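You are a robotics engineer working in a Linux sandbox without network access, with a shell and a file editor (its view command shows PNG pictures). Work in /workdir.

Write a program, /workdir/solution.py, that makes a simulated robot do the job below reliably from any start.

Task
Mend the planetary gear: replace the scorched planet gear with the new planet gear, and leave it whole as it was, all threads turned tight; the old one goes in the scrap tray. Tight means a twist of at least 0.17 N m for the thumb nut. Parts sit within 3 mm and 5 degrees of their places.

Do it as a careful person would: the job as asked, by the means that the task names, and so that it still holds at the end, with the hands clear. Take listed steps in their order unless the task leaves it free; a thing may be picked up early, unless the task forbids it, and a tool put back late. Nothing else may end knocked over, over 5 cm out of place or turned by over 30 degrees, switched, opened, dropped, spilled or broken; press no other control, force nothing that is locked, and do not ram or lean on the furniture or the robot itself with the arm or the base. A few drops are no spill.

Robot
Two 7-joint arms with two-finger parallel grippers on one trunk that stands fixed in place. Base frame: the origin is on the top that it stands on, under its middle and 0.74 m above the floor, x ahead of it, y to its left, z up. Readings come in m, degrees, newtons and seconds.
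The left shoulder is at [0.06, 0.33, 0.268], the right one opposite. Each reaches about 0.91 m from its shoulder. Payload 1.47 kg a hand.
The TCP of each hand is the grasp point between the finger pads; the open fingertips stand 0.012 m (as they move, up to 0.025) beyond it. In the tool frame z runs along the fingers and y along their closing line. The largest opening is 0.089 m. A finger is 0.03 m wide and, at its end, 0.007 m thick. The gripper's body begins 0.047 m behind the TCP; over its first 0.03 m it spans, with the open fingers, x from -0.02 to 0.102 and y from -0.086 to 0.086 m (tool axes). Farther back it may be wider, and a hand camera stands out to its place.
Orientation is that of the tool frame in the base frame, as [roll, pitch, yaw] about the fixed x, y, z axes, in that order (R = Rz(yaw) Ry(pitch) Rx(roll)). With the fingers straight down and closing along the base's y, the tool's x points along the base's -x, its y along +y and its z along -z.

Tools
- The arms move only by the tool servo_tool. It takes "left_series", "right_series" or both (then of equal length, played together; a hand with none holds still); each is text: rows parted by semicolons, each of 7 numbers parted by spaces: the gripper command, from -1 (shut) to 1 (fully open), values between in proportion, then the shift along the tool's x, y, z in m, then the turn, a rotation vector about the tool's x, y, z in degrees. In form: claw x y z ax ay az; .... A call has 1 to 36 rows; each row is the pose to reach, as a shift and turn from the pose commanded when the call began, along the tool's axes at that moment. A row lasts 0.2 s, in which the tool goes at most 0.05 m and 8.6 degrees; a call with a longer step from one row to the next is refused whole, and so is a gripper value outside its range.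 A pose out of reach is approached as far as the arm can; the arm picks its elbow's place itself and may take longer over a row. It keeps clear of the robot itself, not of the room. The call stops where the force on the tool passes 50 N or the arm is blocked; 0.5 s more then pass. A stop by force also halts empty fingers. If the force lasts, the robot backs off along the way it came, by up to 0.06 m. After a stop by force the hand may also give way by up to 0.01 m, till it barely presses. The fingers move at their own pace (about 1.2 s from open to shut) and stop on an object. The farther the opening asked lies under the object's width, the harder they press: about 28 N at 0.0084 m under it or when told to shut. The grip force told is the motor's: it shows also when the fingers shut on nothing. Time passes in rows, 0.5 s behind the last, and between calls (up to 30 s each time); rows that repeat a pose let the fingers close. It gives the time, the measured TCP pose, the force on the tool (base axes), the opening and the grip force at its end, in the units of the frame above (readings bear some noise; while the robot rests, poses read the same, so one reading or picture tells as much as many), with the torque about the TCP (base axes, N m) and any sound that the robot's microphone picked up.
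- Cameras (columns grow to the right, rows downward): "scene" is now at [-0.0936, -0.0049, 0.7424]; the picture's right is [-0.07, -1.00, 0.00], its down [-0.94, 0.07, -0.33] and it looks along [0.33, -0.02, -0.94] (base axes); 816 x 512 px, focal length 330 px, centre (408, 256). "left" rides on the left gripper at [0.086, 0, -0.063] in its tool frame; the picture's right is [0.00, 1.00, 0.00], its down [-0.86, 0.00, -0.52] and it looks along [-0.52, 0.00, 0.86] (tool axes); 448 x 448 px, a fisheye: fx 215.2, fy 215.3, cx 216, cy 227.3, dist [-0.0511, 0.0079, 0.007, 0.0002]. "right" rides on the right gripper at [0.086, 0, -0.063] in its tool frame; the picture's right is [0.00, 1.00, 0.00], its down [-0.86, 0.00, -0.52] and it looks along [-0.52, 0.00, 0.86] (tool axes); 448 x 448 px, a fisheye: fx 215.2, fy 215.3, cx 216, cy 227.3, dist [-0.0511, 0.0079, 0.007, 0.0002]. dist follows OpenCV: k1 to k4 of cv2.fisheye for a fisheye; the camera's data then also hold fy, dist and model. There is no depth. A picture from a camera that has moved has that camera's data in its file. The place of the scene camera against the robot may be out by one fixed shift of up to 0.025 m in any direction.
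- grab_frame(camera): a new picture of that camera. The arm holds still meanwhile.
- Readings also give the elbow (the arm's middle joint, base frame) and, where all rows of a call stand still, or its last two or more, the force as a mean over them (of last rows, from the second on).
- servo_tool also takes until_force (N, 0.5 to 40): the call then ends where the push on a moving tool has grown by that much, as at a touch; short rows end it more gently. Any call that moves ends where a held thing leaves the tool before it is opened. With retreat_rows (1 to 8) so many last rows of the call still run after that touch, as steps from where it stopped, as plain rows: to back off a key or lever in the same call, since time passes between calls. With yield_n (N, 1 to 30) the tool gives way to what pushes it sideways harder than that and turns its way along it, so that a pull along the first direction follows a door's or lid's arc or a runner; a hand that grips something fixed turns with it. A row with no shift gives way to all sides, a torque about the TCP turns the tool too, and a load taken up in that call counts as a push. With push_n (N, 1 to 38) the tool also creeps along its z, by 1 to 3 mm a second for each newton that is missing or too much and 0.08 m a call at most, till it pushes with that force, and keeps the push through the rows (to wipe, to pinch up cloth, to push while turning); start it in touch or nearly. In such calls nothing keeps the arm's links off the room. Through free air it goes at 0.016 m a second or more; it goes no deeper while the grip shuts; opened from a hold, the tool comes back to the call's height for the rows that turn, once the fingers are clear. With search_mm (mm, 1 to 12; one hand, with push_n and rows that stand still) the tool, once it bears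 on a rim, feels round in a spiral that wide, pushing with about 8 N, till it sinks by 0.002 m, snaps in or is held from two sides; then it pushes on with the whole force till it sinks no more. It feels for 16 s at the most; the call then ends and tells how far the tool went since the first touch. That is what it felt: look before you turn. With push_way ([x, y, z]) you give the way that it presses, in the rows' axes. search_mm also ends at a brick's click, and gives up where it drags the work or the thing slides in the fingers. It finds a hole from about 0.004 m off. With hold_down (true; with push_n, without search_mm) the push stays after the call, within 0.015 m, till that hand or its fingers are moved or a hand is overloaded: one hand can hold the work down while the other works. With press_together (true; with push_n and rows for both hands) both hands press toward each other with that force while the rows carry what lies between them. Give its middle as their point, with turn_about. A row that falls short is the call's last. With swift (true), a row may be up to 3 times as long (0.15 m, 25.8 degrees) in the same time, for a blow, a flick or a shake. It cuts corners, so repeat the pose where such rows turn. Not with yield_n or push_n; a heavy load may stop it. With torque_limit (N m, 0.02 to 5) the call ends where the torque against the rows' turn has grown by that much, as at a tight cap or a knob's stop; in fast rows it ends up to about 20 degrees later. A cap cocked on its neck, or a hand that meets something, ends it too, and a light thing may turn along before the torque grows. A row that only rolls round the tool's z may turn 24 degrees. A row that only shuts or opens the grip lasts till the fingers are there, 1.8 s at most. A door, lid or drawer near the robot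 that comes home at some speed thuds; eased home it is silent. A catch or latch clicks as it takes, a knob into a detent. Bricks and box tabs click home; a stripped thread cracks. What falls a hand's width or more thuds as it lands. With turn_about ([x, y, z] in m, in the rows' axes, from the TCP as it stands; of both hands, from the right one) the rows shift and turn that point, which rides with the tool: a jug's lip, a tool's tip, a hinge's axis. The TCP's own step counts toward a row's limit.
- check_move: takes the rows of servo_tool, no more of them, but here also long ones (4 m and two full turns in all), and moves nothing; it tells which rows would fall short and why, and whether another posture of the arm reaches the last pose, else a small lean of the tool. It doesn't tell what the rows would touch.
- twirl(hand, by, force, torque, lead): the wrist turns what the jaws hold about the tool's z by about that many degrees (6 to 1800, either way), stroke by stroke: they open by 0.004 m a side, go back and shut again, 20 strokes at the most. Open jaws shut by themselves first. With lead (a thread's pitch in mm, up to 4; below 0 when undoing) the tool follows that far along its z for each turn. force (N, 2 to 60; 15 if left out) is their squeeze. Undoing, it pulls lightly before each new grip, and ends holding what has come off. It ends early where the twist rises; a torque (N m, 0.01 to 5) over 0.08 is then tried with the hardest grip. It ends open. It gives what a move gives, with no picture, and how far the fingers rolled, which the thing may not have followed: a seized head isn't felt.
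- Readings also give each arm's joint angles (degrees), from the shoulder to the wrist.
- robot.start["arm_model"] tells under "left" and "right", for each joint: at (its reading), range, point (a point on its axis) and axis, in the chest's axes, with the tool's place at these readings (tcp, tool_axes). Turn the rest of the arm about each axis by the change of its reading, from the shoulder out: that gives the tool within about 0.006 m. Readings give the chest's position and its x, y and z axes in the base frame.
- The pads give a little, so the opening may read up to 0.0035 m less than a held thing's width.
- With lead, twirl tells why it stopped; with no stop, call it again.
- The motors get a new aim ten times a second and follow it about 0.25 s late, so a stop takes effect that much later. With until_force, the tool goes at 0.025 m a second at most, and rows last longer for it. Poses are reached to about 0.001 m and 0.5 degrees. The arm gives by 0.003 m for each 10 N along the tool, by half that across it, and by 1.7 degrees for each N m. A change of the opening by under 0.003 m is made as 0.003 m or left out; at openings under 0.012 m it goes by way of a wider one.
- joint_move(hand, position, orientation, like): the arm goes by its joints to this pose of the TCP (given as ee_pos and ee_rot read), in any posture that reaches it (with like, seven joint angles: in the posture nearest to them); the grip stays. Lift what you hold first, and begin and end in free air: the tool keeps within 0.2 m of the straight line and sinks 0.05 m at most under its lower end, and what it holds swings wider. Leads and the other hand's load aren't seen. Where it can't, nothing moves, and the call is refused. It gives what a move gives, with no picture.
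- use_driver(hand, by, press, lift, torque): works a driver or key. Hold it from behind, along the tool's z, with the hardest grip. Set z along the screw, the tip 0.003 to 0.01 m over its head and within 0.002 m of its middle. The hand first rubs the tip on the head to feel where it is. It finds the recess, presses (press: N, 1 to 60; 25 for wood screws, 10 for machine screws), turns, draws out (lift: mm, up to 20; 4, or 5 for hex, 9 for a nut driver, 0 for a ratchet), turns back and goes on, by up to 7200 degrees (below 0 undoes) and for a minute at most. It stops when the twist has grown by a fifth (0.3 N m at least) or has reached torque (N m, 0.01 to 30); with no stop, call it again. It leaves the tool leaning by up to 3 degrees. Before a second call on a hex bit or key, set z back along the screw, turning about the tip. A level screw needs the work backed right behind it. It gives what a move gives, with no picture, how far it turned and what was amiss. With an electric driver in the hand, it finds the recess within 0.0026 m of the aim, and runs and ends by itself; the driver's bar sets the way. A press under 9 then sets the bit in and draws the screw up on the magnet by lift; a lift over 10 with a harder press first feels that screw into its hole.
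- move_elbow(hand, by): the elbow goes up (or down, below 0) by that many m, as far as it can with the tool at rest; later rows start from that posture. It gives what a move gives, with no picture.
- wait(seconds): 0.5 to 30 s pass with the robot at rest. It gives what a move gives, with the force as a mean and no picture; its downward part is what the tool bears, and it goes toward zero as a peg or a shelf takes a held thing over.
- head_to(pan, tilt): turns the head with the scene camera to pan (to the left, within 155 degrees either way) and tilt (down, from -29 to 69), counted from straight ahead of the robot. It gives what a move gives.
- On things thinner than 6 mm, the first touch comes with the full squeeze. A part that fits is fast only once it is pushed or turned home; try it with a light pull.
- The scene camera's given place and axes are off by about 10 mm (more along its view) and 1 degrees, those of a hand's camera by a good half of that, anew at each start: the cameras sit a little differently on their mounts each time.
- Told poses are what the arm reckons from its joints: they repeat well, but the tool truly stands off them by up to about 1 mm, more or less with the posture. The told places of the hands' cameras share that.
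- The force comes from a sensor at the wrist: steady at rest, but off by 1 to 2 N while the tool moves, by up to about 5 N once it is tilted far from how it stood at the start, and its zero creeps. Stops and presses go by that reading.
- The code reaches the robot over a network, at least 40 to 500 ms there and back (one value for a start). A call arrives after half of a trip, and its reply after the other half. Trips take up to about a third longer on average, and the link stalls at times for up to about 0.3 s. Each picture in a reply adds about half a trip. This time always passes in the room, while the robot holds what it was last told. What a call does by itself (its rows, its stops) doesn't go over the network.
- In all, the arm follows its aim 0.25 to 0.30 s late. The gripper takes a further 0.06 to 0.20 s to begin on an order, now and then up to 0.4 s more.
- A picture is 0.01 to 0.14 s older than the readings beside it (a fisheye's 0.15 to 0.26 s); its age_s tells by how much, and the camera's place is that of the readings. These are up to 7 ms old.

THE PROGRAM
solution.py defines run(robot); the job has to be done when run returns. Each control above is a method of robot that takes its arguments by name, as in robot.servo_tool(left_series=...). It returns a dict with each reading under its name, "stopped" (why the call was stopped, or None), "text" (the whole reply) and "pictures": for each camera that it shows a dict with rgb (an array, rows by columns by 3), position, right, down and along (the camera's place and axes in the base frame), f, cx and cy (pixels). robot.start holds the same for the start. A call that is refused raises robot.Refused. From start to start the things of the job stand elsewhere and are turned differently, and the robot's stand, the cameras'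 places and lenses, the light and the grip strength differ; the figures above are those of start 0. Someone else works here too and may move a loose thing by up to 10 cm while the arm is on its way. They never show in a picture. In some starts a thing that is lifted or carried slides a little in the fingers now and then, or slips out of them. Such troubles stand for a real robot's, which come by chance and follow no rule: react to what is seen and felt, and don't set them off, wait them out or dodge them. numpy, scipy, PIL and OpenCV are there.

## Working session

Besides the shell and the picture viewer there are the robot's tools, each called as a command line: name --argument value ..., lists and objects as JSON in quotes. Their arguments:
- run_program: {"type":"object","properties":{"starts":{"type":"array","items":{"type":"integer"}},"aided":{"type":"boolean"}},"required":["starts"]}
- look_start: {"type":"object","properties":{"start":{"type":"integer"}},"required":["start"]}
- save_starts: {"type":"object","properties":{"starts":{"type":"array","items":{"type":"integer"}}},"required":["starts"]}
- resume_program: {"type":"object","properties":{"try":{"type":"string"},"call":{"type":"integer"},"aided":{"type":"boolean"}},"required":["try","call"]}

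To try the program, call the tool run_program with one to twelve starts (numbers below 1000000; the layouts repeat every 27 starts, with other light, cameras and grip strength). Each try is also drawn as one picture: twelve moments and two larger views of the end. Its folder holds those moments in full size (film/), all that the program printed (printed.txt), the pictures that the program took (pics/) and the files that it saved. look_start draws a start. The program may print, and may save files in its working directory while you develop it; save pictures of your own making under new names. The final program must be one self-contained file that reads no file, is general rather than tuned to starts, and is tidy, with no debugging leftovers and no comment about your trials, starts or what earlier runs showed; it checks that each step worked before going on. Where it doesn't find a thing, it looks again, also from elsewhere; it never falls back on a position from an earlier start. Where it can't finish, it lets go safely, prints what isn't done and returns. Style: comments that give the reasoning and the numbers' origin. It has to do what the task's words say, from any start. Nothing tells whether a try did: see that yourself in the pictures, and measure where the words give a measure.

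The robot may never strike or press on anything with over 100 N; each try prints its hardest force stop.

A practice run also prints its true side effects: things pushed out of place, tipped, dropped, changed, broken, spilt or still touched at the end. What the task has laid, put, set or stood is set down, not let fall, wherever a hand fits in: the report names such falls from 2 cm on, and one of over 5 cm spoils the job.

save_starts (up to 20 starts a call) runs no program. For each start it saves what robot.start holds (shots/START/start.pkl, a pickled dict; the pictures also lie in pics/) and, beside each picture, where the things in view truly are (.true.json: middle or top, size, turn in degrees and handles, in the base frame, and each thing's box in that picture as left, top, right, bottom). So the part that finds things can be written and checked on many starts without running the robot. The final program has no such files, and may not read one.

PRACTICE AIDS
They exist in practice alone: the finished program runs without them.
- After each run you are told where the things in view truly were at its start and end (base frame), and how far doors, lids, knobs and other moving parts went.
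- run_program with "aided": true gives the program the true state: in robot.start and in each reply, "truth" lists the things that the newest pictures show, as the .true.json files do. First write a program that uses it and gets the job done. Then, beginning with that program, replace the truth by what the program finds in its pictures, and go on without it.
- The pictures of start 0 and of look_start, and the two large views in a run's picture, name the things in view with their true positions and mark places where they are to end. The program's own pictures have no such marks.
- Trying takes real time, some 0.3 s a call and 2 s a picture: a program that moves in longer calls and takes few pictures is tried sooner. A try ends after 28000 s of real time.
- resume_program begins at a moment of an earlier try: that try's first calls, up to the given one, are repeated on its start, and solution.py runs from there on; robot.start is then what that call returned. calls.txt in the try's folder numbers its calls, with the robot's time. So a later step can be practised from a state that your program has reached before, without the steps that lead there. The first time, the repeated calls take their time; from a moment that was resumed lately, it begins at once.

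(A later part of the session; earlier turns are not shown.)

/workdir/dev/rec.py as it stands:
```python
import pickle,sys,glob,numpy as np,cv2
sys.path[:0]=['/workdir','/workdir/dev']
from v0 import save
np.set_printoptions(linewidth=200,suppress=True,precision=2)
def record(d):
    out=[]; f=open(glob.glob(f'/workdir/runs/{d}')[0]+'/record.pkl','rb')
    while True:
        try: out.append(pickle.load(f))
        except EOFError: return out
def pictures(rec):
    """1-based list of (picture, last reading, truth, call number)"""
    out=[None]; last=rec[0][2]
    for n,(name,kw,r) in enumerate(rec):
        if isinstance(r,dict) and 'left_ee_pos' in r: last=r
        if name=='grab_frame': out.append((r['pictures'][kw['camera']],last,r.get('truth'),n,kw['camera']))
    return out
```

run_program --starts '[30,32,35,37,40,41,42,44,47,48,49,50]'

```text
start 30: the program ran to its end; ended at 1172 s after 530 calls; force stops 0; side effects: none; picture: runs/029_start30/film.png
truly, at the start (base frame, m): ring gear middle [0.145, -0.035, 0.022], turned -180.0 degrees; planet gear middle [0.1, -0.035, 0.026], turned -170.0 degrees; planet gear middle [0.168, -0.074, 0.026], turned -50.0 degrees; planet gear middle [0.05, 0.123, 0.012], turned -21.0 degrees; sun gear middle [0.145, -0.035, 0.045], turned -180.0 degrees; planet carrier middle [0.134, -0.035, 0.049], turned 90.0 degrees; thumb nut middle [0.1, -0.035, 0.056], turned 90.0 degrees; thumb nut middle [0.167, -0.074, 0.056], turned 90.0 degrees; thumb nut middle [0.168, 0.004, 0.056], turned 90.0 degrees; hand wheel middle [0.145, -0.035, 0.078], turned -180.0 degrees; scorched planet gear middle [0.167, 0.004, 0.026], turned 70.0 degrees; scrap top [0.22, 0.24, 0.004], turned 90.0 degrees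; scrap tray middle [0.22, 0.24, 0.012], turned 90.0 degrees
truly, at the end (base frame, m): ring gear middle [0.145, -0.035, 0.022], turned -180.0 degrees; planet gear middle [0.1, -0.035, 0.026], turned -170.0 degrees; planet gear middle [0.167, -0.074, 0.026], turned -51.0 degrees; planet gear middle [0.167, 0.004, 0.026], turned 90.0 degrees; sun gear middle [0.145, -0.035, 0.045], turned -180.0 degrees; planet carrier middle [0.134, -0.036, 0.049], turned 90.0 degrees; thumb nut middle [0.1, -0.035, 0.056], turned 159.0 degrees; thumb nut middle [0.167, -0.074, 0.056], turned -167.0 degrees; thumb nut middle [0.167, 0.004, 0.056], turned -171.0 degrees; hand wheel middle [0.145, -0.035, 0.078], turned 180.0 degrees; scorched planet gear middle [0.217, 0.238, 0.016], turned 11.0 degrees; scrap top [0.22, 0.24, 0.004], turned 90.0 degrees; wheel middle [0.206, -0.86, 0.025], turned 180.0 degrees; spacer middle [0.195, -0.79, 0.027], turned 90.0 degrees; wheel chock middle [0.205, -0.86, 0.004], turned 90.0 degrees; gear motor middle [0.285, -0.857, 0.01], turned -90.0 degrees
The planetary gear is mended. Thumb nuts: 0.29 N m, 0.27 N m, 0.30 N m

start 32: the program ran to its end; ended at 1420 s after 622 calls; force stops 0; side effects: none; picture: runs/029_start32/film.png
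truly, at the start (base frame, m): ring gear middle [0.145, -0.085, 0.022], turned -180.0 degrees; planet gear middle [0.1, -0.085, 0.026], turned -170.0 degrees; planet gear middle [0.168, -0.124, 0.026], turned -50.0 degrees; planet gear middle [0.18, 0.079, 0.012], turned 97.0 degrees; sun gear middle [0.145, -0.085, 0.045], turned -180.0 degrees; planet carrier middle [0.134, -0.085, 0.049], turned 90.0 degrees; thumb nut middle [0.1, -0.085, 0.056], turned 90.0 degrees; thumb nut middle [0.167, -0.124, 0.056], turned 90.0 degrees; thumb nut middle [0.168, -0.046, 0.056], turned 90.0 degrees; hand wheel middle [0.145, -0.085, 0.078], turned -180.0 degrees; scorched planet gear middle [0.167, -0.046, 0.026], turned 70.0 degrees; scrap top [0.22, 0.19, 0.004], turned 90.0 degrees; scrap tray middle [0.22, 0.19, 0.012], turned 90.0 degrees
truly, at the end (base frame, m): ring gear middle [0.145, -0.085, 0.022], turned -180.0 degrees; planet gear middle [0.1, -0.085, 0.026], turned -170.0 degrees; planet gear middle [0.168, -0.124, 0.026], turned -50.0 degrees; planet gear middle [0.167, -0.045, 0.026], turned 171.0 degrees; sun gear middle [0.145, -0.085, 0.045], turned 180.0 degrees; planet carrier middle [0.134, -0.085, 0.049], turned 90.0 degrees; thumb nut middle [0.1, -0.085, 0.056], turned 111.0 degrees; thumb nut middle [0.167, -0.124, 0.056], turned -163.0 degrees; thumb nut middle [0.167, -0.046, 0.056], turned 30.0 degrees; hand wheel middle [0.145, -0.085, 0.078], turned 120.0 degrees; scorched planet gear middle [0.217, 0.191, 0.016], turned 12.0 degrees; scrap top [0.22, 0.19, 0.004], turned 90.0 degrees; wheel middle [0.206, -0.91, 0.025], turned 180.0 degrees; spacer middle [0.195, -0.84, 0.027], turned 90.0 degrees; spacer middle [0.195, -0.8, 0.027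], turned 90.0 degrees; spacer middle [0.195, -0.76, 0.027], turned 90.0 degrees
The planetary gear is mended. Thumb nuts: 0.34 N m, 0.29 N m, 0.27 N m

start 35: the program ran to its end; ended at 1178 s after 925 calls; force stops 0; side effects: none; picture: runs/029_start35/film.png
truly, at the start (base frame, m): ring gear middle [0.155, 0.035, 0.022], turned 0.0 degrees; planet gear middle [0.2, 0.035, 0.026], turned 10.0 degrees; planet gear middle [0.132, 0.074, 0.026], turned 130.0 degrees; planet gear middle [0.182, -0.222, 0.012], turned 122.0 degrees; sun gear middle [0.155, 0.035, 0.045], turned 0.0 degrees; planet carrier middle [0.166, 0.035, 0.049], turned -90.0 degrees; thumb nut middle [0.2, 0.035, 0.056], turned -90.0 degrees; thumb nut middle [0.133, 0.074, 0.056], turned -90.0 degrees; thumb nut middle [0.132, -0.004, 0.056], turned -90.0 degrees; hand wheel middle [0.155, 0.035, 0.078], turned 0.0 degrees; scorched planet gear middle [0.133, -0.004, 0.026], turned -110.0 degrees; scrap top [0.015, -0.151, 0.004], turned 177.0 degrees; leaflet middle [0.368, 0.099, 0.133], turned -88.0 degrees
truly, at the end (base frame, m): ring gear middle [0.155, 0.035, 0.022], turned 0.0 degrees; planet gear middle [0.2, 0.035, 0.026], turned 10.0 degrees; planet gear middle [0.133, 0.074, 0.026], turned 129.0 degrees; planet gear middle [0.132, -0.004, 0.026], turned -71.0 degrees; sun gear middle [0.155, 0.035, 0.045], turned 0.0 degrees; planet carrier middle [0.167, 0.035, 0.049], turned -90.0 degrees; thumb nut middle [0.2, 0.035, 0.056], turned -35.0 degrees; thumb nut middle [0.133, 0.074, 0.056], turned -36.0 degrees; thumb nut middle [0.133, -0.004, 0.056], turned -17.0 degrees; hand wheel middle [0.155, 0.035, 0.078], turned 0.0 degrees; scorched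 planet gear middle [0.002, -0.139, 0.016], turned -82.0 degrees; scrap top [0.014, -0.152, 0.004], turned 177.0 degrees; leaflet middle [0.419, -0.935, 0.133], turned -90.0 degrees; vacuum gauge middle [0.21, -0.81, 0.018], turned -90.0 degrees; wheel middle [0.094, 0.86, 0.025], turned 0.0 degrees; spacer middle [0.105, 0.79, 0.027], turned -90.0 degrees
The planetary gear is mended. Thumb nuts: 0.29 N m, 0.27 N m, 0.31 N m

start 37: the program ran to its end; ended at 1180 s after 617 calls; force stops 0; side effects: none; picture: runs/029_start37/film.png
truly, at the start (base frame, m): ring gear middle [0.145, 0.015, 0.022], turned -180.0 degrees; planet gear middle [0.1, 0.015, 0.026], turned -170.0 degrees; planet gear middle [0.168, -0.024, 0.026], turned -50.0 degrees; planet gear middle [0.292, 0.029, 0.012], turned 80.0 degrees; sun gear middle [0.145, 0.015, 0.045], turned -180.0 degrees; planet carrier middle [0.134, 0.015, 0.049], turned 90.0 degrees; thumb nut middle [0.1, 0.015, 0.056], turned 90.0 degrees; thumb nut middle [0.167, -0.024, 0.056], turned 90.0 degrees; thumb nut middle [0.168, 0.054, 0.056], turned 90.0 degrees; hand wheel middle [0.145, 0.015, 0.078], turned -180.0 degrees; scorched planet gear middle [0.167, 0.054, 0.026], turned 70.0 degrees; scrap top [0.175, 0.186, 0.004], turned -78.0 degrees; scrap tray middle [0.175, 0.186, 0.012], turned -78.0 degrees
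truly, at the end (base frame, m): ring gear middle [0.145, 0.015, 0.022], turned -180.0 degrees; planet gear middle [0.1, 0.015, 0.026], turned -170.0 degrees; planet gear middle [0.167, -0.024, 0.026], turned -50.0 degrees; planet gear middle [0.168, 0.055, 0.026], turned -10.0 degrees; sun gear middle [0.145, 0.015, 0.045], turned 179.0 degrees; planet carrier middle [0.134, 0.015, 0.049], turned 90.0 degrees; thumb nut middle [0.1, 0.015, 0.056], turned -62.0 degrees; thumb nut middle [0.167, -0.024, 0.056], turned -127.0 degrees; thumb nut middle [0.167, 0.054, 0.056], turned -170.0 degrees; hand wheel middle [0.145, 0.015, 0.078], turned 180.0 degrees; scorched planet gear middle [0.175, 0.186, 0.016], turned 11.0 degrees; scrap top [0.175, 0.186, 0.004], turned -78.0 degrees; wheel middle [0.206, -0.81, 0.025], turned 180.0 degrees; robot chassis middle [0.152, -0.945, 0.03], turned 90.0 degrees; adapter disc middle [0.29, 0.85, 0.007], turned 110.0 degrees; spacer middle [0.195, -0.74, 0.027], turned 90.0 degrees
The planetary gear is mended. Thumb nuts: 0.30 N m, 0.28 N m, 0.30 N m

start 40: the program ran to its end; ended at 1044 s after 559 calls; force stops 0; side effects: none; picture: runs/029_start40/film.png
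truly, at the start (base frame, m): ring gear middle [0.155, 0.035, 0.022], turned 0.0 degrees; planet gear middle [0.2, 0.035, 0.026], turned 10.0 degrees; planet gear middle [0.133, 0.074, 0.026], turned 130.0 degrees; planet gear middle [0.089, 0.176, 0.012], turned -176.0 degrees; sun gear middle [0.155, 0.035, 0.045], turned 0.0 degrees; planet carrier middle [0.166, 0.035, 0.049], turned -90.0 degrees; thumb nut middle [0.2, 0.035, 0.056], turned -90.0 degrees; thumb nut middle [0.133, 0.074, 0.056], turned -90.0 degrees; thumb nut middle [0.132, -0.004, 0.056], turned -90.0 degrees; hand wheel middle [0.155, 0.035, 0.078], turned 0.0 degrees; scorched planet gear middle [0.132, -0.004, 0.026], turned -110.0 degrees; scrap top [0.116, -0.14, 0.004], turned 150.0 degrees; leaflet middle [0.463, 0.063, 0.133], turned -90.0 degrees; scrap tray middle [0.116, -0.14, 0.012], turned 150.0 degrees
truly, at the end (base frame, m): ring gear middle [0.155, 0.035, 0.022], turned 0.0 degrees; planet gear middle [0.2, 0.035, 0.026], turned 10.0 degrees; planet gear middle [0.133, 0.074, 0.026], turned 129.0 degrees; planet gear middle [0.133, -0.004, 0.026], turned -110.0 degrees; sun gear middle [0.155, 0.035, 0.045], turned 0.0 degrees; planet carrier middle [0.167, 0.035, 0.049], turned -90.0 degrees; thumb nut middle [0.2, 0.035, 0.056], turned 55.0 degrees; thumb nut middle [0.133, 0.074, 0.056], turned 12.0 degrees; thumb nut middle [0.133, -0.004, 0.056], turned 33.0 degrees; hand wheel middle [0.155, 0.035, 0.078], turned 0.0 degrees; scorched planet gear middle [0.112, -0.122, 0.016], turned -169.0 degrees; scrap top [0.116, -0.14, 0.004], turned 150.0 degrees; leaflet middle [0.418, -0.935, 0.133], turned -90.0 degrees; vacuum gauge middle [0.21, -0.81, 0.018], turned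 -90.0 degrees; motor driver middle [0.255, 0.855, 0.011], turned -90.0 degrees; gauge stand middle [0.21, -0.81, 0.005], turned -90.0 degrees
The planetary gear is mended. Thumb nuts: 0.30 N m, 0.28 N m, 0.28 N m

start 41: the program ran to its end; ended at 1069 s after 589 calls; force stops 0; side effects: none; picture: runs/029_start41/film.png
truly, at the start (base frame, m): ring gear middle [0.145, 0.065, 0.022], turned -180.0 degrees; planet gear middle [0.1, 0.065, 0.026], turned -170.0 degrees; planet gear middle [0.168, 0.026, 0.026], turned -50.0 degrees; planet gear middle [0.283, 0.182, 0.012], turned -72.0 degrees; sun gear middle [0.145, 0.065, 0.045], turned -180.0 degrees; planet carrier middle [0.134, 0.065, 0.049], turned 90.0 degrees; thumb nut middle [0.1, 0.065, 0.056], turned 90.0 degrees; thumb nut middle [0.167, 0.026, 0.056], turned 90.0 degrees; thumb nut middle [0.168, 0.104, 0.056], turned 90.0 degrees; hand wheel middle [0.145, 0.065, 0.078], turned -180.0 degrees; scorched planet gear middle [0.167, 0.104, 0.026], turned 70.0 degrees; scrap top [0.22, 0.34, 0.004], turned 90.0 degrees; scrap tray middle [0.22, 0.34, 0.012], turned 90.0 degrees
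truly, at the end (base frame, m): ring gear middle [0.145, 0.065, 0.022], turned -180.0 degrees; planet gear middle [0.1, 0.065, 0.026], turned -170.0 degrees; planet gear middle [0.168, 0.026, 0.026], turned -51.0 degrees; planet gear middle [0.168, 0.105, 0.026], turned -71.0 degrees; sun gear middle [0.145, 0.065, 0.045], turned -180.0 degrees; planet carrier middle [0.134, 0.065, 0.049], turned 90.0 degrees; thumb nut middle [0.1, 0.065, 0.056], turned -171.0 degrees; thumb nut middle [0.167, 0.026, 0.056], turned -133.0 degrees; thumb nut middle [0.167, 0.104, 0.056], turned 33.0 degrees; hand wheel middle [0.145, 0.065, 0.078], turned -180.0 degrees; scorched planet gear middle [0.224, 0.341, 0.016], turned 12.0 degrees; scrap top [0.22, 0.34, 0.004], turned 90.0 degrees; robot chassis middle [0.152, -0.895, 0.03], turned 90.0 degrees; vacuum gauge middle [0.09, 0.91, 0.018], turned 90.0 degrees; gripper plate middle [0.185, 0.84, 0.024], turned 94.0 degrees; wheel middle [0.206, -0.76, 0.025], turned 180.0 degrees
The planetary gear is mended. Thumb nuts: 0.30 N m, 0.31 N m, 0.28 N m

start 42: the program ran to its end; ended at 1045 s after 529 calls; force stops 0; side effects: none; picture: runs/029_start42/film.png
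truly, at the start (base frame, m): ring gear middle [0.155, 0.035, 0.022], turned 0.0 degrees; planet gear middle [0.2, 0.035, 0.026], turned 10.0 degrees; planet gear middle [0.132, 0.074, 0.026], turned 130.0 degrees; planet gear middle [0.156, -0.159, 0.012], turned 120.0 degrees; sun gear middle [0.155, 0.035, 0.045], turned 0.0 degrees; planet carrier middle [0.166, 0.035, 0.049], turned -90.0 degrees; thumb nut middle [0.2, 0.035, 0.056], turned -90.0 degrees; thumb nut middle [0.133, 0.074, 0.056], turned -90.0 degrees; thumb nut middle [0.132, -0.004, 0.056], turned -90.0 degrees; hand wheel middle [0.155, 0.035, 0.078], turned 0.0 degrees; scorched planet gear middle [0.133, -0.004, 0.026], turned -110.0 degrees; scrap top [0.019, -0.173, 0.004], turned 44.0 degrees; leaflet middle [0.449, 0.026, 0.133], turned -90.0 degrees
truly, at the end (base frame, m): ring gear middle [0.155, 0.035, 0.022], turned 0.0 degrees; planet gear middle [0.2, 0.035, 0.026], turned 10.0 degrees; planet gear middle [0.132, 0.074, 0.026], turned 129.0 degrees; planet gear middle [0.132, -0.004, 0.026], turned 151.0 degrees; sun gear middle [0.155, 0.035, 0.045], turned 0.0 degrees; planet carrier middle [0.167, 0.035, 0.049], turned -90.0 degrees; thumb nut middle [0.2, 0.035, 0.056], turned 76.0 degrees; thumb nut middle [0.132, 0.074, 0.056], turned -30.0 degrees; thumb nut middle [0.133, -0.004, 0.056], turned 14.0 degrees; hand wheel middle [0.155, 0.035, 0.078], turned 0.0 degrees; scorched planet gear middle [0.018, -0.172, 0.016], turned -169.0 degrees; scrap top [0.019, -0.173, 0.004], turned 43.0 degrees; leaflet middle [0.419, -0.935, 0.133], turned -90.0 degrees; vacuum gauge middle [0.21, -0.81, 0.018], turned -90.0 degrees; brass thumb nut middle [0.18, 0.865, 0.007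], turned -90.0 degrees; wheel middle [0.094, 0.86, 0.025], turned 0.0 degrees
The planetary gear is mended. Thumb nuts: 0.29 N m, 0.28 N m, 0.28 N m

start 44: the program ran to its end; ended at 1152 s after 528 calls; force stops 0; side effects: none; picture: runs/029_start44/film.png
truly, at the start (base frame, m): ring gear middle [0.155, 0.035, 0.022], turned 0.0 degrees; planet gear middle [0.2, 0.035, 0.026], turned 10.0 degrees; planet gear middle [0.132, 0.074, 0.026], turned 130.0 degrees; planet gear middle [0.149, -0.116, 0.012], turned 21.0 degrees; sun gear middle [0.155, 0.035, 0.045], turned 0.0 degrees; planet carrier middle [0.166, 0.035, 0.049], turned -90.0 degrees; thumb nut middle [0.2, 0.035, 0.056], turned -90.0 degrees; thumb nut middle [0.133, 0.074, 0.056], turned -90.0 degrees; thumb nut middle [0.132, -0.004, 0.056], turned -90.0 degrees; hand wheel middle [0.155, 0.035, 0.078], turned 0.0 degrees; scorched planet gear middle [0.133, -0.004, 0.026], turned -110.0 degrees; scrap top [0.042, -0.148, 0.004], turned 97.0 degrees; leaflet middle [0.444, 0.158, 0.133], turned -71.0 degrees
truly, at the end (base frame, m): ring gear middle [0.155, 0.035, 0.022], turned 0.0 degrees; planet gear middle [0.2, 0.035, 0.026], turned 11.0 degrees; planet gear middle [0.132, 0.074, 0.026], turned 129.0 degrees; planet gear middle [0.133, -0.004, 0.026], turned 90.0 degrees; sun gear middle [0.155, 0.035, 0.045], turned 0.0 degrees; planet carrier middle [0.166, 0.034, 0.049], turned -90.0 degrees; thumb nut middle [0.2, 0.035, 0.056], turned 10.0 degrees; thumb nut middle [0.133, 0.074, 0.056], turned -6.0 degrees; thumb nut middle [0.133, -0.004, 0.056], turned 9.0 degrees; hand wheel middle [0.155, 0.035, 0.078], turned 1.0 degrees; scorched planet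 gear middle [0.038, -0.148, 0.016], turned -169.0 degrees; scrap top [0.042, -0.148, 0.004], turned 97.0 degrees; leaflet middle [0.419, -0.935, 0.133], turned -90.0 degrees; vacuum gauge middle [0.21, -0.81, 0.018], turned -90.0 degrees; gauge stand middle [0.21, -0.81, 0.005], turned -90.0 degrees; leaflet middle [0.449, 0.995, 0.133], turned -90.0 degrees
The planetary gear is mended. Thumb nuts: 0.31 N m, 0.32 N m, 0.28 N m

start 47: the program ran to its end; ended at 1030 s after 537 calls; force stops 0; side effects: none; picture: runs/029_start47/film.png
truly, at the start (base frame, m): ring gear middle [0.155, 0.035, 0.022], turned 0.0 degrees; planet gear middle [0.2, 0.035, 0.026], turned 10.0 degrees; planet gear middle [0.133, 0.074, 0.026], turned 130.0 degrees; planet gear middle [0.141, -0.095, 0.012], turned 67.0 degrees; sun gear middle [0.155, 0.035, 0.045], turned 0.0 degrees; planet carrier middle [0.166, 0.035, 0.049], turned -90.0 degrees; thumb nut middle [0.2, 0.035, 0.056], turned -90.0 degrees; thumb nut middle [0.133, 0.074, 0.056], turned -90.0 degrees; thumb nut middle [0.132, -0.004, 0.056], turned -90.0 degrees; hand wheel middle [0.155, 0.035, 0.078], turned 0.0 degrees; scorched planet gear middle [0.132, -0.004, 0.026], turned -110.0 degrees; scrap top [0.012, -0.157, 0.004], turned -68.0 degrees; leaflet middle [0.489, 0.1, 0.133], turned -96.0 degrees
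truly, at the end (base frame, m): ring gear middle [0.155, 0.035, 0.022], turned 0.0 degrees; planet gear middle [0.2, 0.035, 0.026], turned 10.0 degrees; planet gear middle [0.132, 0.074, 0.026], turned 130.0 degrees; planet gear middle [0.133, -0.005, 0.026], turned 131.0 degrees; sun gear middle [0.155, 0.035, 0.045], turned 1.0 degrees; planet carrier middle [0.166, 0.035, 0.049], turned -90.0 degrees; thumb nut middle [0.2, 0.035, 0.056], turned -58.0 degrees; thumb nut middle [0.133, 0.074, 0.056], turned -32.0 degrees; thumb nut middle [0.132, -0.004, 0.056], turned 11.0 degrees; hand wheel middle [0.155, 0.035, 0.078], turned 0.0 degrees; scorched planet gear middle [0.011, -0.157, 0.016], turned -169.0 degrees; scrap top [0.012, -0.157, 0.004], turned -68.0 degrees; leaflet middle [0.418, -0.935, 0.133], turned -90.0 degrees; vacuum gauge middle [0.21, -0.81, 0.018], turned -90.0 degrees; gauge stand middle [0.21, -0.81, 0.005], turned -90.0 degrees; leaflet middle [0.449, 0.995, 0.133], turned -90.0 degrees
The planetary gear is mended. Thumb nuts: 0.35 N m, 0.30 N m, 0.30 N m

start 48: the program ran to its end; ended at 1039 s after 530 calls; force stops 0; side effects: none; picture: runs/029_start48/film.png
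truly, at the start (base frame, m): ring gear middle [0.155, 0.035, 0.022], turned 0.0 degrees; planet gear middle [0.2, 0.035, 0.026], turned 10.0 degrees; planet gear middle [0.133, 0.074, 0.026], turned 130.0 degrees; planet gear middle [0.044, -0.095, 0.012], turned 85.0 degrees; sun gear middle [0.155, 0.035, 0.045], turned 0.0 degrees; planet carrier middle [0.166, 0.035, 0.049], turned -90.0 degrees; thumb nut middle [0.2, 0.035, 0.056], turned -90.0 degrees; thumb nut middle [0.133, 0.074, 0.056], turned -90.0 degrees; thumb nut middle [0.132, -0.004, 0.056], turned -90.0 degrees; hand wheel middle [0.155, 0.035, 0.078], turned 0.0 degrees; scorched planet gear middle [0.132, -0.004, 0.026], turned -110.0 degrees; scrap top [0.109, -0.209, 0.004], turned -167.0 degrees; leaflet middle [0.439, -0.03, 0.133], turned -84.0 degrees; scrap tray middle [0.109, -0.209, 0.012], turned -167.0 degrees
truly, at the end (base frame, m): ring gear middle [0.155, 0.035, 0.022], turned 0.0 degrees; planet gear middle [0.2, 0.035, 0.026], turned 10.0 degrees; planet gear middle [0.133, 0.074, 0.026], turned 130.0 degrees; planet gear middle [0.132, -0.005, 0.026], turned 150.0 degrees; sun gear middle [0.155, 0.035, 0.045], turned 0.0 degrees; planet carrier middle [0.167, 0.035, 0.049], turned -90.0 degrees; thumb nut middle [0.2, 0.035, 0.056], turned -84.0 degrees; thumb nut middle [0.133, 0.074, 0.056], turned 31.0 degrees; thumb nut middle [0.132, -0.004, 0.056], turned 14.0 degrees; hand wheel middle [0.155, 0.035, 0.078], turned 0.0 degrees; scorched planet gear middle [0.107, -0.208, 0.016], turned -148.0 degrees; scrap top [0.109, -0.209, 0.004], turned -167.0 degrees; leaflet middle [0.418, -0.935, 0.133], turned -90.0 degrees; vacuum gauge middle [0.21, -0.81, 0.018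], turned -90.0 degrees; gauge stand middle [0.21, -0.81, 0.005], turned -90.0 degrees; leaflet middle [0.449, 0.995, 0.133], turned -90.0 degrees
The planetary gear is mended. Thumb nuts: 0.29 N m, 0.32 N m, 0.30 N m

start 49: the program ran to its end; ended at 1133 s after 534 calls; force stops 0; side effects: none; picture: runs/029_start49/film.png
truly, at the start (base frame, m): ring gear middle [0.155, 0.035, 0.022], turned 0.0 degrees; planet gear middle [0.2, 0.035, 0.026], turned 10.0 degrees; planet gear middle [0.133, 0.074, 0.026], turned 130.0 degrees; planet gear middle [0.21, -0.113, 0.012], turned -23.0 degrees; sun gear middle [0.155, 0.035, 0.045], turned 0.0 degrees; planet carrier middle [0.166, 0.035, 0.049], turned -90.0 degrees; thumb nut middle [0.2, 0.035, 0.056], turned -90.0 degrees; thumb nut middle [0.133, 0.074, 0.056], turned -90.0 degrees; thumb nut middle [0.132, -0.004, 0.056], turned -90.0 degrees; hand wheel middle [0.155, 0.035, 0.078], turned 0.0 degrees; scorched planet gear middle [0.132, -0.004, 0.026], turned -110.0 degrees; scrap top [0.074, -0.147, 0.004], turned -2.0 degrees; leaflet middle [0.426, 0.116, 0.133], turned -105.0 degrees; scrap tray middle [0.074, -0.147, 0.012], turned -2.0 degrees
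truly, at the end (base frame, m): ring gear middle [0.155, 0.035, 0.022], turned 0.0 degrees; planet gear middle [0.2, 0.035, 0.026], turned 10.0 degrees; planet gear middle [0.133, 0.074, 0.026], turned 130.0 degrees; planet gear middle [0.133, -0.004, 0.026], turned 30.0 degrees; sun gear middle [0.155, 0.035, 0.045], turned 0.0 degrees; planet carrier middle [0.166, 0.035, 0.049], turned -90.0 degrees; thumb nut middle [0.2, 0.035, 0.056], turned 103.0 degrees; thumb nut middle [0.133, 0.074, 0.056], turned -82.0 degrees; thumb nut middle [0.132, -0.004, 0.056], turned 19.0 degrees; hand wheel middle [0.155, 0.035, 0.078], turned 0.0 degrees; scorched planet gear middle [0.071, -0.148, 0.016], turned -169.0 degrees; scrap top [0.074, -0.147, 0.004], turned -2.0 degrees; leaflet middle [0.418, -0.935, 0.133], turned -90.0 degrees; vacuum gauge middle [0.21, -0.81, 0.018], turned -90.0 degrees; gauge stand middle [0.21, -0.81, 0.005], turned -90.0 degrees; leaflet middle [0.449, 0.995, 0.133], turned -90.0 degrees
The planetary gear is mended. Thumb nuts: 0.30 N m, 0.27 N m, 0.27 N m

start 50: the program ran to its end; ended at 1055 s after 621 calls; force stops 0; side effects: none; picture: runs/029_start50/film.png
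truly, at the start (base frame, m): ring gear middle [0.155, 0.035, 0.022], turned 0.0 degrees; planet gear middle [0.2, 0.035, 0.026], turned 10.0 degrees; planet gear middle [0.133, 0.074, 0.026], turned 130.0 degrees; planet gear middle [0.007, 0.165, 0.012], turned -62.0 degrees; sun gear middle [0.155, 0.035, 0.045], turned 0.0 degrees; planet carrier middle [0.166, 0.035, 0.049], turned -90.0 degrees; thumb nut middle [0.2, 0.035, 0.056], turned -90.0 degrees; thumb nut middle [0.133, 0.074, 0.056], turned -90.0 degrees; thumb nut middle [0.132, -0.004, 0.056], turned -90.0 degrees; hand wheel middle [0.155, 0.035, 0.078], turned 0.0 degrees; scorched planet gear middle [0.132, -0.004, 0.026], turned -110.0 degrees; scrap top [0.15, -0.195, 0.004], turned 81.0 degrees; leaflet middle [0.448, 0.159, 0.133], turned -93.0 degrees; scrap tray middle [0.15, -0.195, 0.012], turned 81.0 degrees
truly, at the end (base frame, m): ring gear middle [0.155, 0.035, 0.022], turned 0.0 degrees; planet gear middle [0.2, 0.035, 0.026], turned 10.0 degrees; planet gear middle [0.133, 0.074, 0.026], turned 129.0 degrees; planet gear middle [0.133, -0.004, 0.026], turned -10.0 degrees; sun gear middle [0.155, 0.035, 0.045], turned 1.0 degrees; planet carrier middle [0.166, 0.035, 0.049], turned -90.0 degrees; thumb nut middle [0.2, 0.035, 0.056], turned 96.0 degrees; thumb nut middle [0.133, 0.074, 0.056], turned 10.0 degrees; thumb nut middle [0.132, -0.004, 0.056], turned 13.0 degrees; hand wheel middle [0.155, 0.035, 0.078], turned 0.0 degrees; scorched planet gear middle [0.163, -0.174, 0.016], turned -169.0 degrees; scrap top [0.15, -0.195, 0.004], turned 81.0 degrees; leaflet middle [0.418, -0.935, 0.133], turned -90.0 degrees; vacuum gauge middle [0.21, -0.81, 0.018], turned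 -90.0 degrees; wheel middle [0.095, 0.86, 0.025], turned 0.0 degrees; spacer middle [0.105, 0.79, 0.027], turned -90.0 degrees
The planetary gear is mended. Thumb nuts: 0.29 N m, 0.27 N m, 0.30 N m
```

```bash
cd /workdir && grep -h -c . runs/029_start32/log.txt; grep -n -i "wheel\|MISHAP\|FALLEN\|grip \|STOPPED\|SOUND" runs/029_start32/log.txt | cut -c1-220; echo; for d in runs/029_*; do echo "== $d: $(grep -h 'train off' $d/log.txt | awk '{print $NF}' | tr '\n' ' ')"; grep -h "MISHAP\|STOPPED\|moved\|FALLEN" $d/log.txt | cut -c1-170; done
```

```text
77
1:  92s c58 p13 gripped hand wheel expected [-0.0000 -0.0002] seen [-0.0001 0.0001] above -0.0001
2:  95s c59 p13 SOUND (heard: pop)
3: 100s c63 p14 over spot hand wheel [0.2976 -0.0846] 0.0000 0.0363
4: 106s c65 p14 set down hand wheel 0.0000 True
46: 850s c350 p45 STOPPED servo_tool stopped in row 5 (right hand): the torque grew by the amount asked; the commanded pose is now the measured one
54:1025s c419 p50 STOPPED servo_tool stopped in row 5 (right hand): the torque grew by the amount asked; the commanded pose is now the measured one
62:1206s c489 p55 STOPPED servo_tool stopped in row 5 (right hand): the torque grew by the amount asked; the commanded pose is now the measured one
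66:1245s c510 p59 picked hand wheel expected [0.0000 -0.0000] seen [-0.0017 -0.0002]
67:1247s c523 p59 MISHAP hand wheel OutOfReach('the arm does not get there')
68:1269s c536 p60 over spot hand wheel [0.2136 0.0634] 22.5000 0.0361
69:1274s c538 p60 set down hand wheel 0.0004 True
71:1376s c602 p75 picked hand wheel expected [0.0004 0.0000] seen [-0.0011 -0.0001]
72:1385s c607 p76 hover hand wheel [-0.0011 -0.0001] [-0.0020 -0.0000] 0.0819
73:1394s c611 p76 probe hand wheel [0.0000 0.0000] foot 0.0692 F [0.3000 0.3000 0.1000]
74:1399s c613 p76 SOUND (heard: snap)
75:1399s c613 p76 wheel True -0.0006 [-2.5 7.8 22.7]
76:1406s c618 p77 fitted hand wheel [-0.0004 0.0006]

== runs/029_start30: 0.5767 
 554s c243 p33 moved new planet [0.0511 0.1221] [0.1182 0.1746]
 783s c353 p47 STOPPED servo_tool stopped in row 5 (right hand): the torque grew by the amount asked; the commanded pose is now the measured one
 942s c420 p52 STOPPED servo_tool stopped in row 5 (right hand): the torque grew by the amount asked; the commanded pose is now the measured one
1100s c487 p57 STOPPED servo_tool stopped in row 5 (right hand): the torque grew by the amount asked; the commanded pose is now the measured one
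== runs/029_start32: 0.2860 
 850s c350 p45 STOPPED servo_tool stopped in row 5 (right hand): the torque grew by the amount asked; the commanded pose is now the measured one
1025s c419 p50 STOPPED servo_tool stopped in row 5 (right hand): the torque grew by the amount asked; the commanded pose is now the measured one
1206s c489 p55 STOPPED servo_tool stopped in row 5 (right hand): the torque grew by the amount asked; the commanded pose is now the measured one
1247s c523 p59 MISHAP hand wheel OutOfReach('the arm does not get there')
== runs/029_start35: -0.3348 
 413s c193 p23 MISHAP thumb nut OutOfReach('the arm fell short of its aim')
 548s c450 p43 MISHAP new planet OutOfReach('the arm does not get there')
 571s c504 p43 MISHAP new planet OutOfReach('the arm does not get there')
 604s c523 p46 FALLEN new planet [0.1818 -0.2218 0.0140] [0.0907 -0.0831 1.0]
 833s c736 p62 STOPPED servo_tool stopped in row 5 (right hand): the torque grew by the amount asked; the commanded pose is now the measured one
 974s c808 p67 STOPPED servo_tool stopped in row 5 (right hand): the torque grew by the amount asked; the commanded pose is now the measured one
1115s c877 p72 STOPPED servo_tool stopped in row 5 (right hand): the torque grew by the amount asked; the commanded pose is now the measured one
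== runs/029_start37: -0.2125 
  11s c7 p1 REFUSED joint_move it found no way there; nothing moved
 511s c249 p33 MISHAP new planet Astray('the fingers are empty')
 547s c277 p39 FALLEN new planet [0.3369 0.0765 0.0140] [0.0870 0.0038 1.0]
 597s c311 p45 MISHAP new planet Trouble('the new planet has slid in the fingers')
 818s c432 p61 STOPPED servo_tool stopped in row 5 (right hand): the torque grew by the amount asked; the commanded pose is now the measured one
 966s c500 p66 STOPPED servo_tool stopped in row 4 (right hand): the torque grew by the amount asked; the commanded pose is now the measured one
1109s c568 p71 STOPPED servo_tool stopped in row 5 (right hand): the torque grew by the amount asked; the commanded pose is now the measured one
== runs/029_start40: -0.1618 
 694s c381 p45 STOPPED servo_tool stopped in row 6 (right hand): the torque grew by the amount asked; the commanded pose is now the measured one
 841s c449 p50 STOPPED servo_tool stopped in row 5 (right hand): the torque grew by the amount asked; the commanded pose is now the measured one
 988s c519 p55 STOPPED servo_tool stopped in row 5 (right hand): the torque grew by the amount asked; the commanded pose is now the measured one
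== runs/029_start41: 0.4384 
 512s c285 p35 MISHAP new planet Trouble('the new planet has slid in the fingers')
 725s c407 p51 STOPPED servo_tool stopped in row 5 (right hand): the torque grew by the amount asked; the commanded pose is now the measured one
 867s c476 p56 STOPPED servo_tool stopped in row 5 (right hand): the torque grew by the amount asked; the commanded pose is now the measured one
1005s c542 p61 STOPPED servo_tool stopped in row 5 (right hand): the torque grew by the amount asked; the commanded pose is now the measured one
== runs/029_start42: -0.0294 
 697s c354 p45 STOPPED servo_tool stopped in row 5 (left hand): the torque grew by the amount asked; the commanded pose is now the measured one
 840s c419 p50 STOPPED servo_tool stopped in row 5 (left hand): the torque grew by the amount asked; the commanded pose is now the measured one
 985s c486 p55 STOPPED servo_tool stopped in row 5 (left hand): the torque grew by the amount asked; the commanded pose is now the measured one
== runs/029_start44: 0.0376 
 765s c349 p45 STOPPED servo_tool stopped in row 5 (left hand): the torque grew by the amount asked; the commanded pose is now the measured one
 929s c420 p50 STOPPED servo_tool stopped in row 4 (left hand): the torque grew by the amount asked; the commanded pose is now the measured one
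1084s c487 p55 STOPPED servo_tool stopped in row 5 (left hand): the torque grew by the amount asked; the commanded pose is now the measured one
== runs/029_start47: 0.2405 
 677s c351 p45 STOPPED servo_tool stopped in row 5 (left hand): the torque grew by the amount asked; the commanded pose is now the measured one
 824s c420 p50 STOPPED servo_tool stopped in row 5 (left hand): the torque grew by the amount asked; the commanded pose is now the measured one
 973s c493 p55 STOPPED servo_tool stopped in row 5 (left hand): the torque grew by the amount asked; the commanded pose is now the measured one
== runs/029_start48: 0.2401 
 697s c357 p45 STOPPED servo_tool stopped in row 6 (left hand): the torque grew by the amount asked; the commanded pose is now the measured one
 836s c421 p50 STOPPED servo_tool stopped in row 5 (left hand): the torque grew by the amount asked; the commanded pose is now the measured one
 975s c486 p55 STOPPED servo_tool stopped in row 6 (left hand): the torque grew by the amount asked; the commanded pose is now the measured one
== runs/029_start49: 0.2604 
 750s c348 p44 STOPPED servo_tool stopped in row 6 (left hand): the torque grew by the amount asked; the commanded pose is now the measured one
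 912s c420 p49 STOPPED servo_tool stopped in row 5 (left hand): the torque grew by the amount asked; the commanded pose is now the measured one
1058s c483 p54 STOPPED servo_tool stopped in row 5 (left hand): the torque grew by the amount asked; the commanded pose is now the measured one
== runs/029_start50: 0.0236 
 723s c451 p45 STOPPED servo_tool stopped in row 6 (right hand): the torque grew by the amount asked; the commanded pose is now the measured one
 860s c514 p50 STOPPED servo_tool stopped in row 5 (right hand): the torque grew by the amount asked; the commanded pose is now the measured one
 999s c580 p55 STOPPED servo_tool stopped in row 5 (right hand): the torque grew by the amount asked; the commanded pose is now the measured one
```

View /workdir/runs/029_start32/film.png

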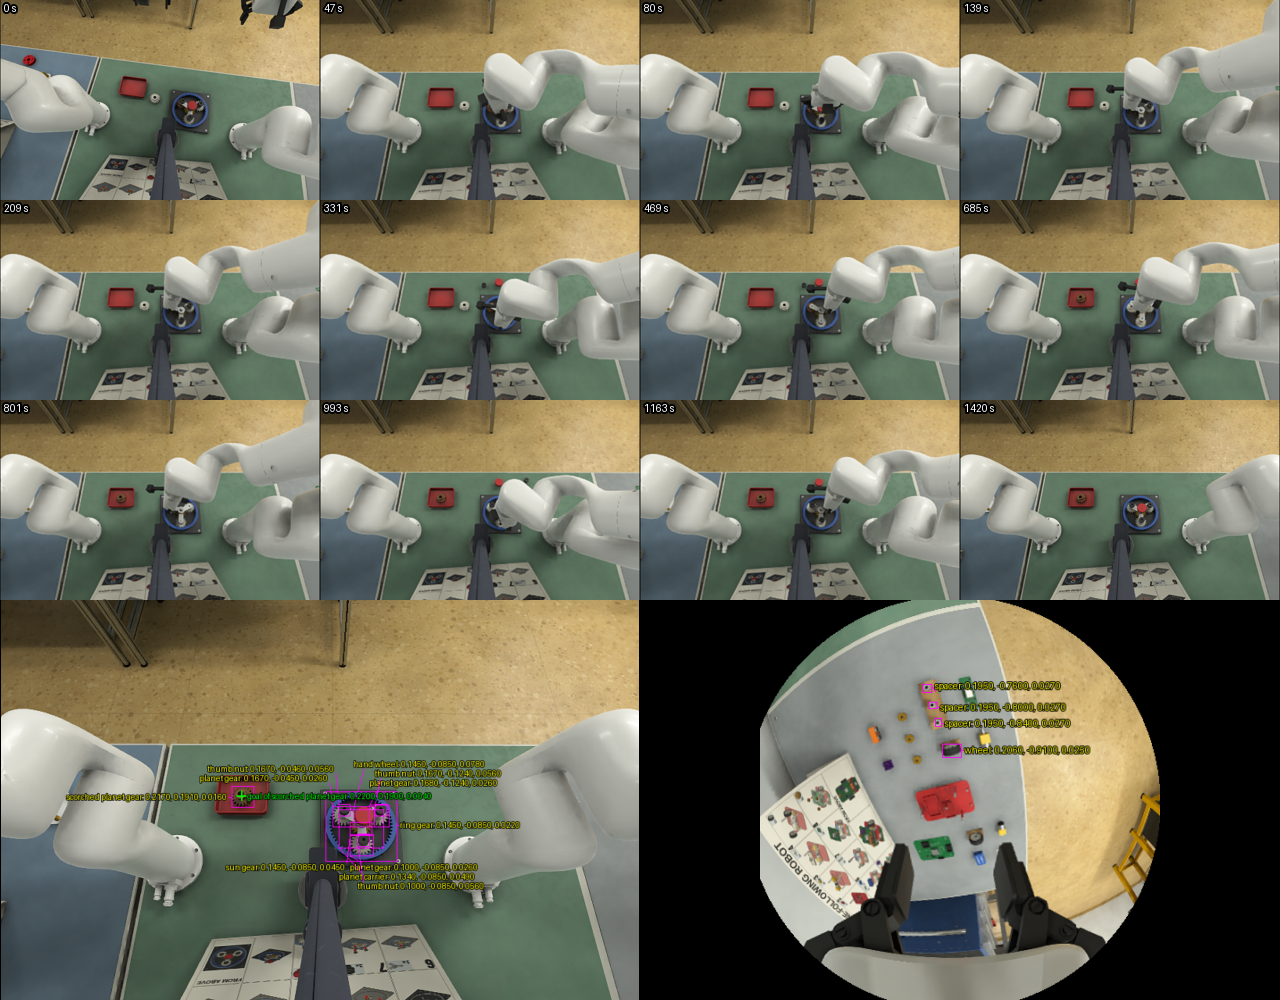

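```bash
cd /workdir && cat dev/calls.py; sed -n 64,77p runs/029_start32/log.txt | cut -c1-200; python dev/calls.py runs/029_start32 498 540 2>&1 | cut -c1-200; python dev/calls.py runs/029_start32 590 612 2>&1 | cut -c1-200
```

```text
import sys; sys.path.insert(0,'/workdir/dev')
from rec import *
rec=record(sys.argv[1]); h=None
for n in range(int(sys.argv[2]),min(int(sys.argv[3])+1,len(rec))):
    name,kw,r=rec[n]
    h='left' if 'left_series' in kw else 'right' if 'right_series' in kw else kw.get('hand',kw.get('camera',h))
    o={k:v for k,v in kw.items() if 'series' not in k and k not in('hand','camera','seconds','like','orientation')}
    if not isinstance(r,dict): print(n,name,o,r); continue
    if name=='check_move': print(n,'check',h,len(kw[h+'_series'].split(';')),r['text'][r['text'].find('('):][:130] if '(' in r['text'] else 'ok'); continue
    if name in('grab_frame',) or h not in('left','right'): continue
    print(n,name[:5],h[0],' '.join('%.4f'%v for v in r[h+'_ee_pos']),'rot %.0f %.0f %.0f'%tuple(r[h+'_ee_rot']),'F %.1f %.1f %.1f'%tuple(r[h+'_ft_force']),'gap',r[h+'_finger_gap'],r[h+'_finger_force'],o or '',str(r['stopped'] or '')[8:70])
1214s c493 p55 tighten 0.00 0.21 0.25 0.29
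1220s c497 p56 fitted thumb nut [0.0003 -0.0000]
1245s c510 p59 picked hand wheel expected [0.0000 -0.0000] seen [-0.0017 -0.0002]
1247s c523 p59 MISHAP hand wheel OutOfReach('the arm does not get there')
1269s c536 p60 over spot hand wheel [0.2136 0.0634] 22.5000 0.0361
1274s c538 p60 set down hand wheel 0.0004 True
1280s c542 p61 parked ([0.2157 0.0642], 0.0000) [0.2136 0.0634] -179.8000
1376s c602 p75 picked hand wheel expected [0.0004 0.0000] seen [-0.0011 -0.0001]
1385s c607 p76 hover hand wheel [-0.0011 -0.0001] [-0.0020 -0.0000] 0.0819
1394s c611 p76 probe hand wheel [0.0000 0.0000] foot 0.0692 F [0.3000 0.3000 0.1000]
1399s c613 p76 SOUND (heard: snap)
1399s c613 p76 wheel True -0.0006 [-2.5 7.8 22.7]
1406s c618 p77 fitted hand wheel [-0.0004 0.0006]
1420s c622 p77 END
Traceback (most recent call last):
  File "/workdir/dev/calls.py", line 3, in <module>
    rec=record(sys.argv[1]); h=None
  File "/workdir/dev/rec.py", line 6, in record
    out=[]; f=open(glob.glob(f'/workdir/runs/{d}')[0]+'/record.pkl','rb')
                   ~~~~~~~~~~~~~~~~~~~~~~~~~~~~~~~^^^
IndexError: list index out of range
Traceback (most recent call last):
  File "/workdir/dev/calls.py", line 3, in <module>
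    rec=record(sys.argv[1]); h=None
  File "/workdir/dev/rec.py", line 6, in record
    out=[]; f=open(glob.glob(f'/workdir/runs/{d}')[0]+'/record.pkl','rb')
                   ~~~~~~~~~~~~~~~~~~~~~~~~~~~~~~~^^^
IndexError: list index out of range
```

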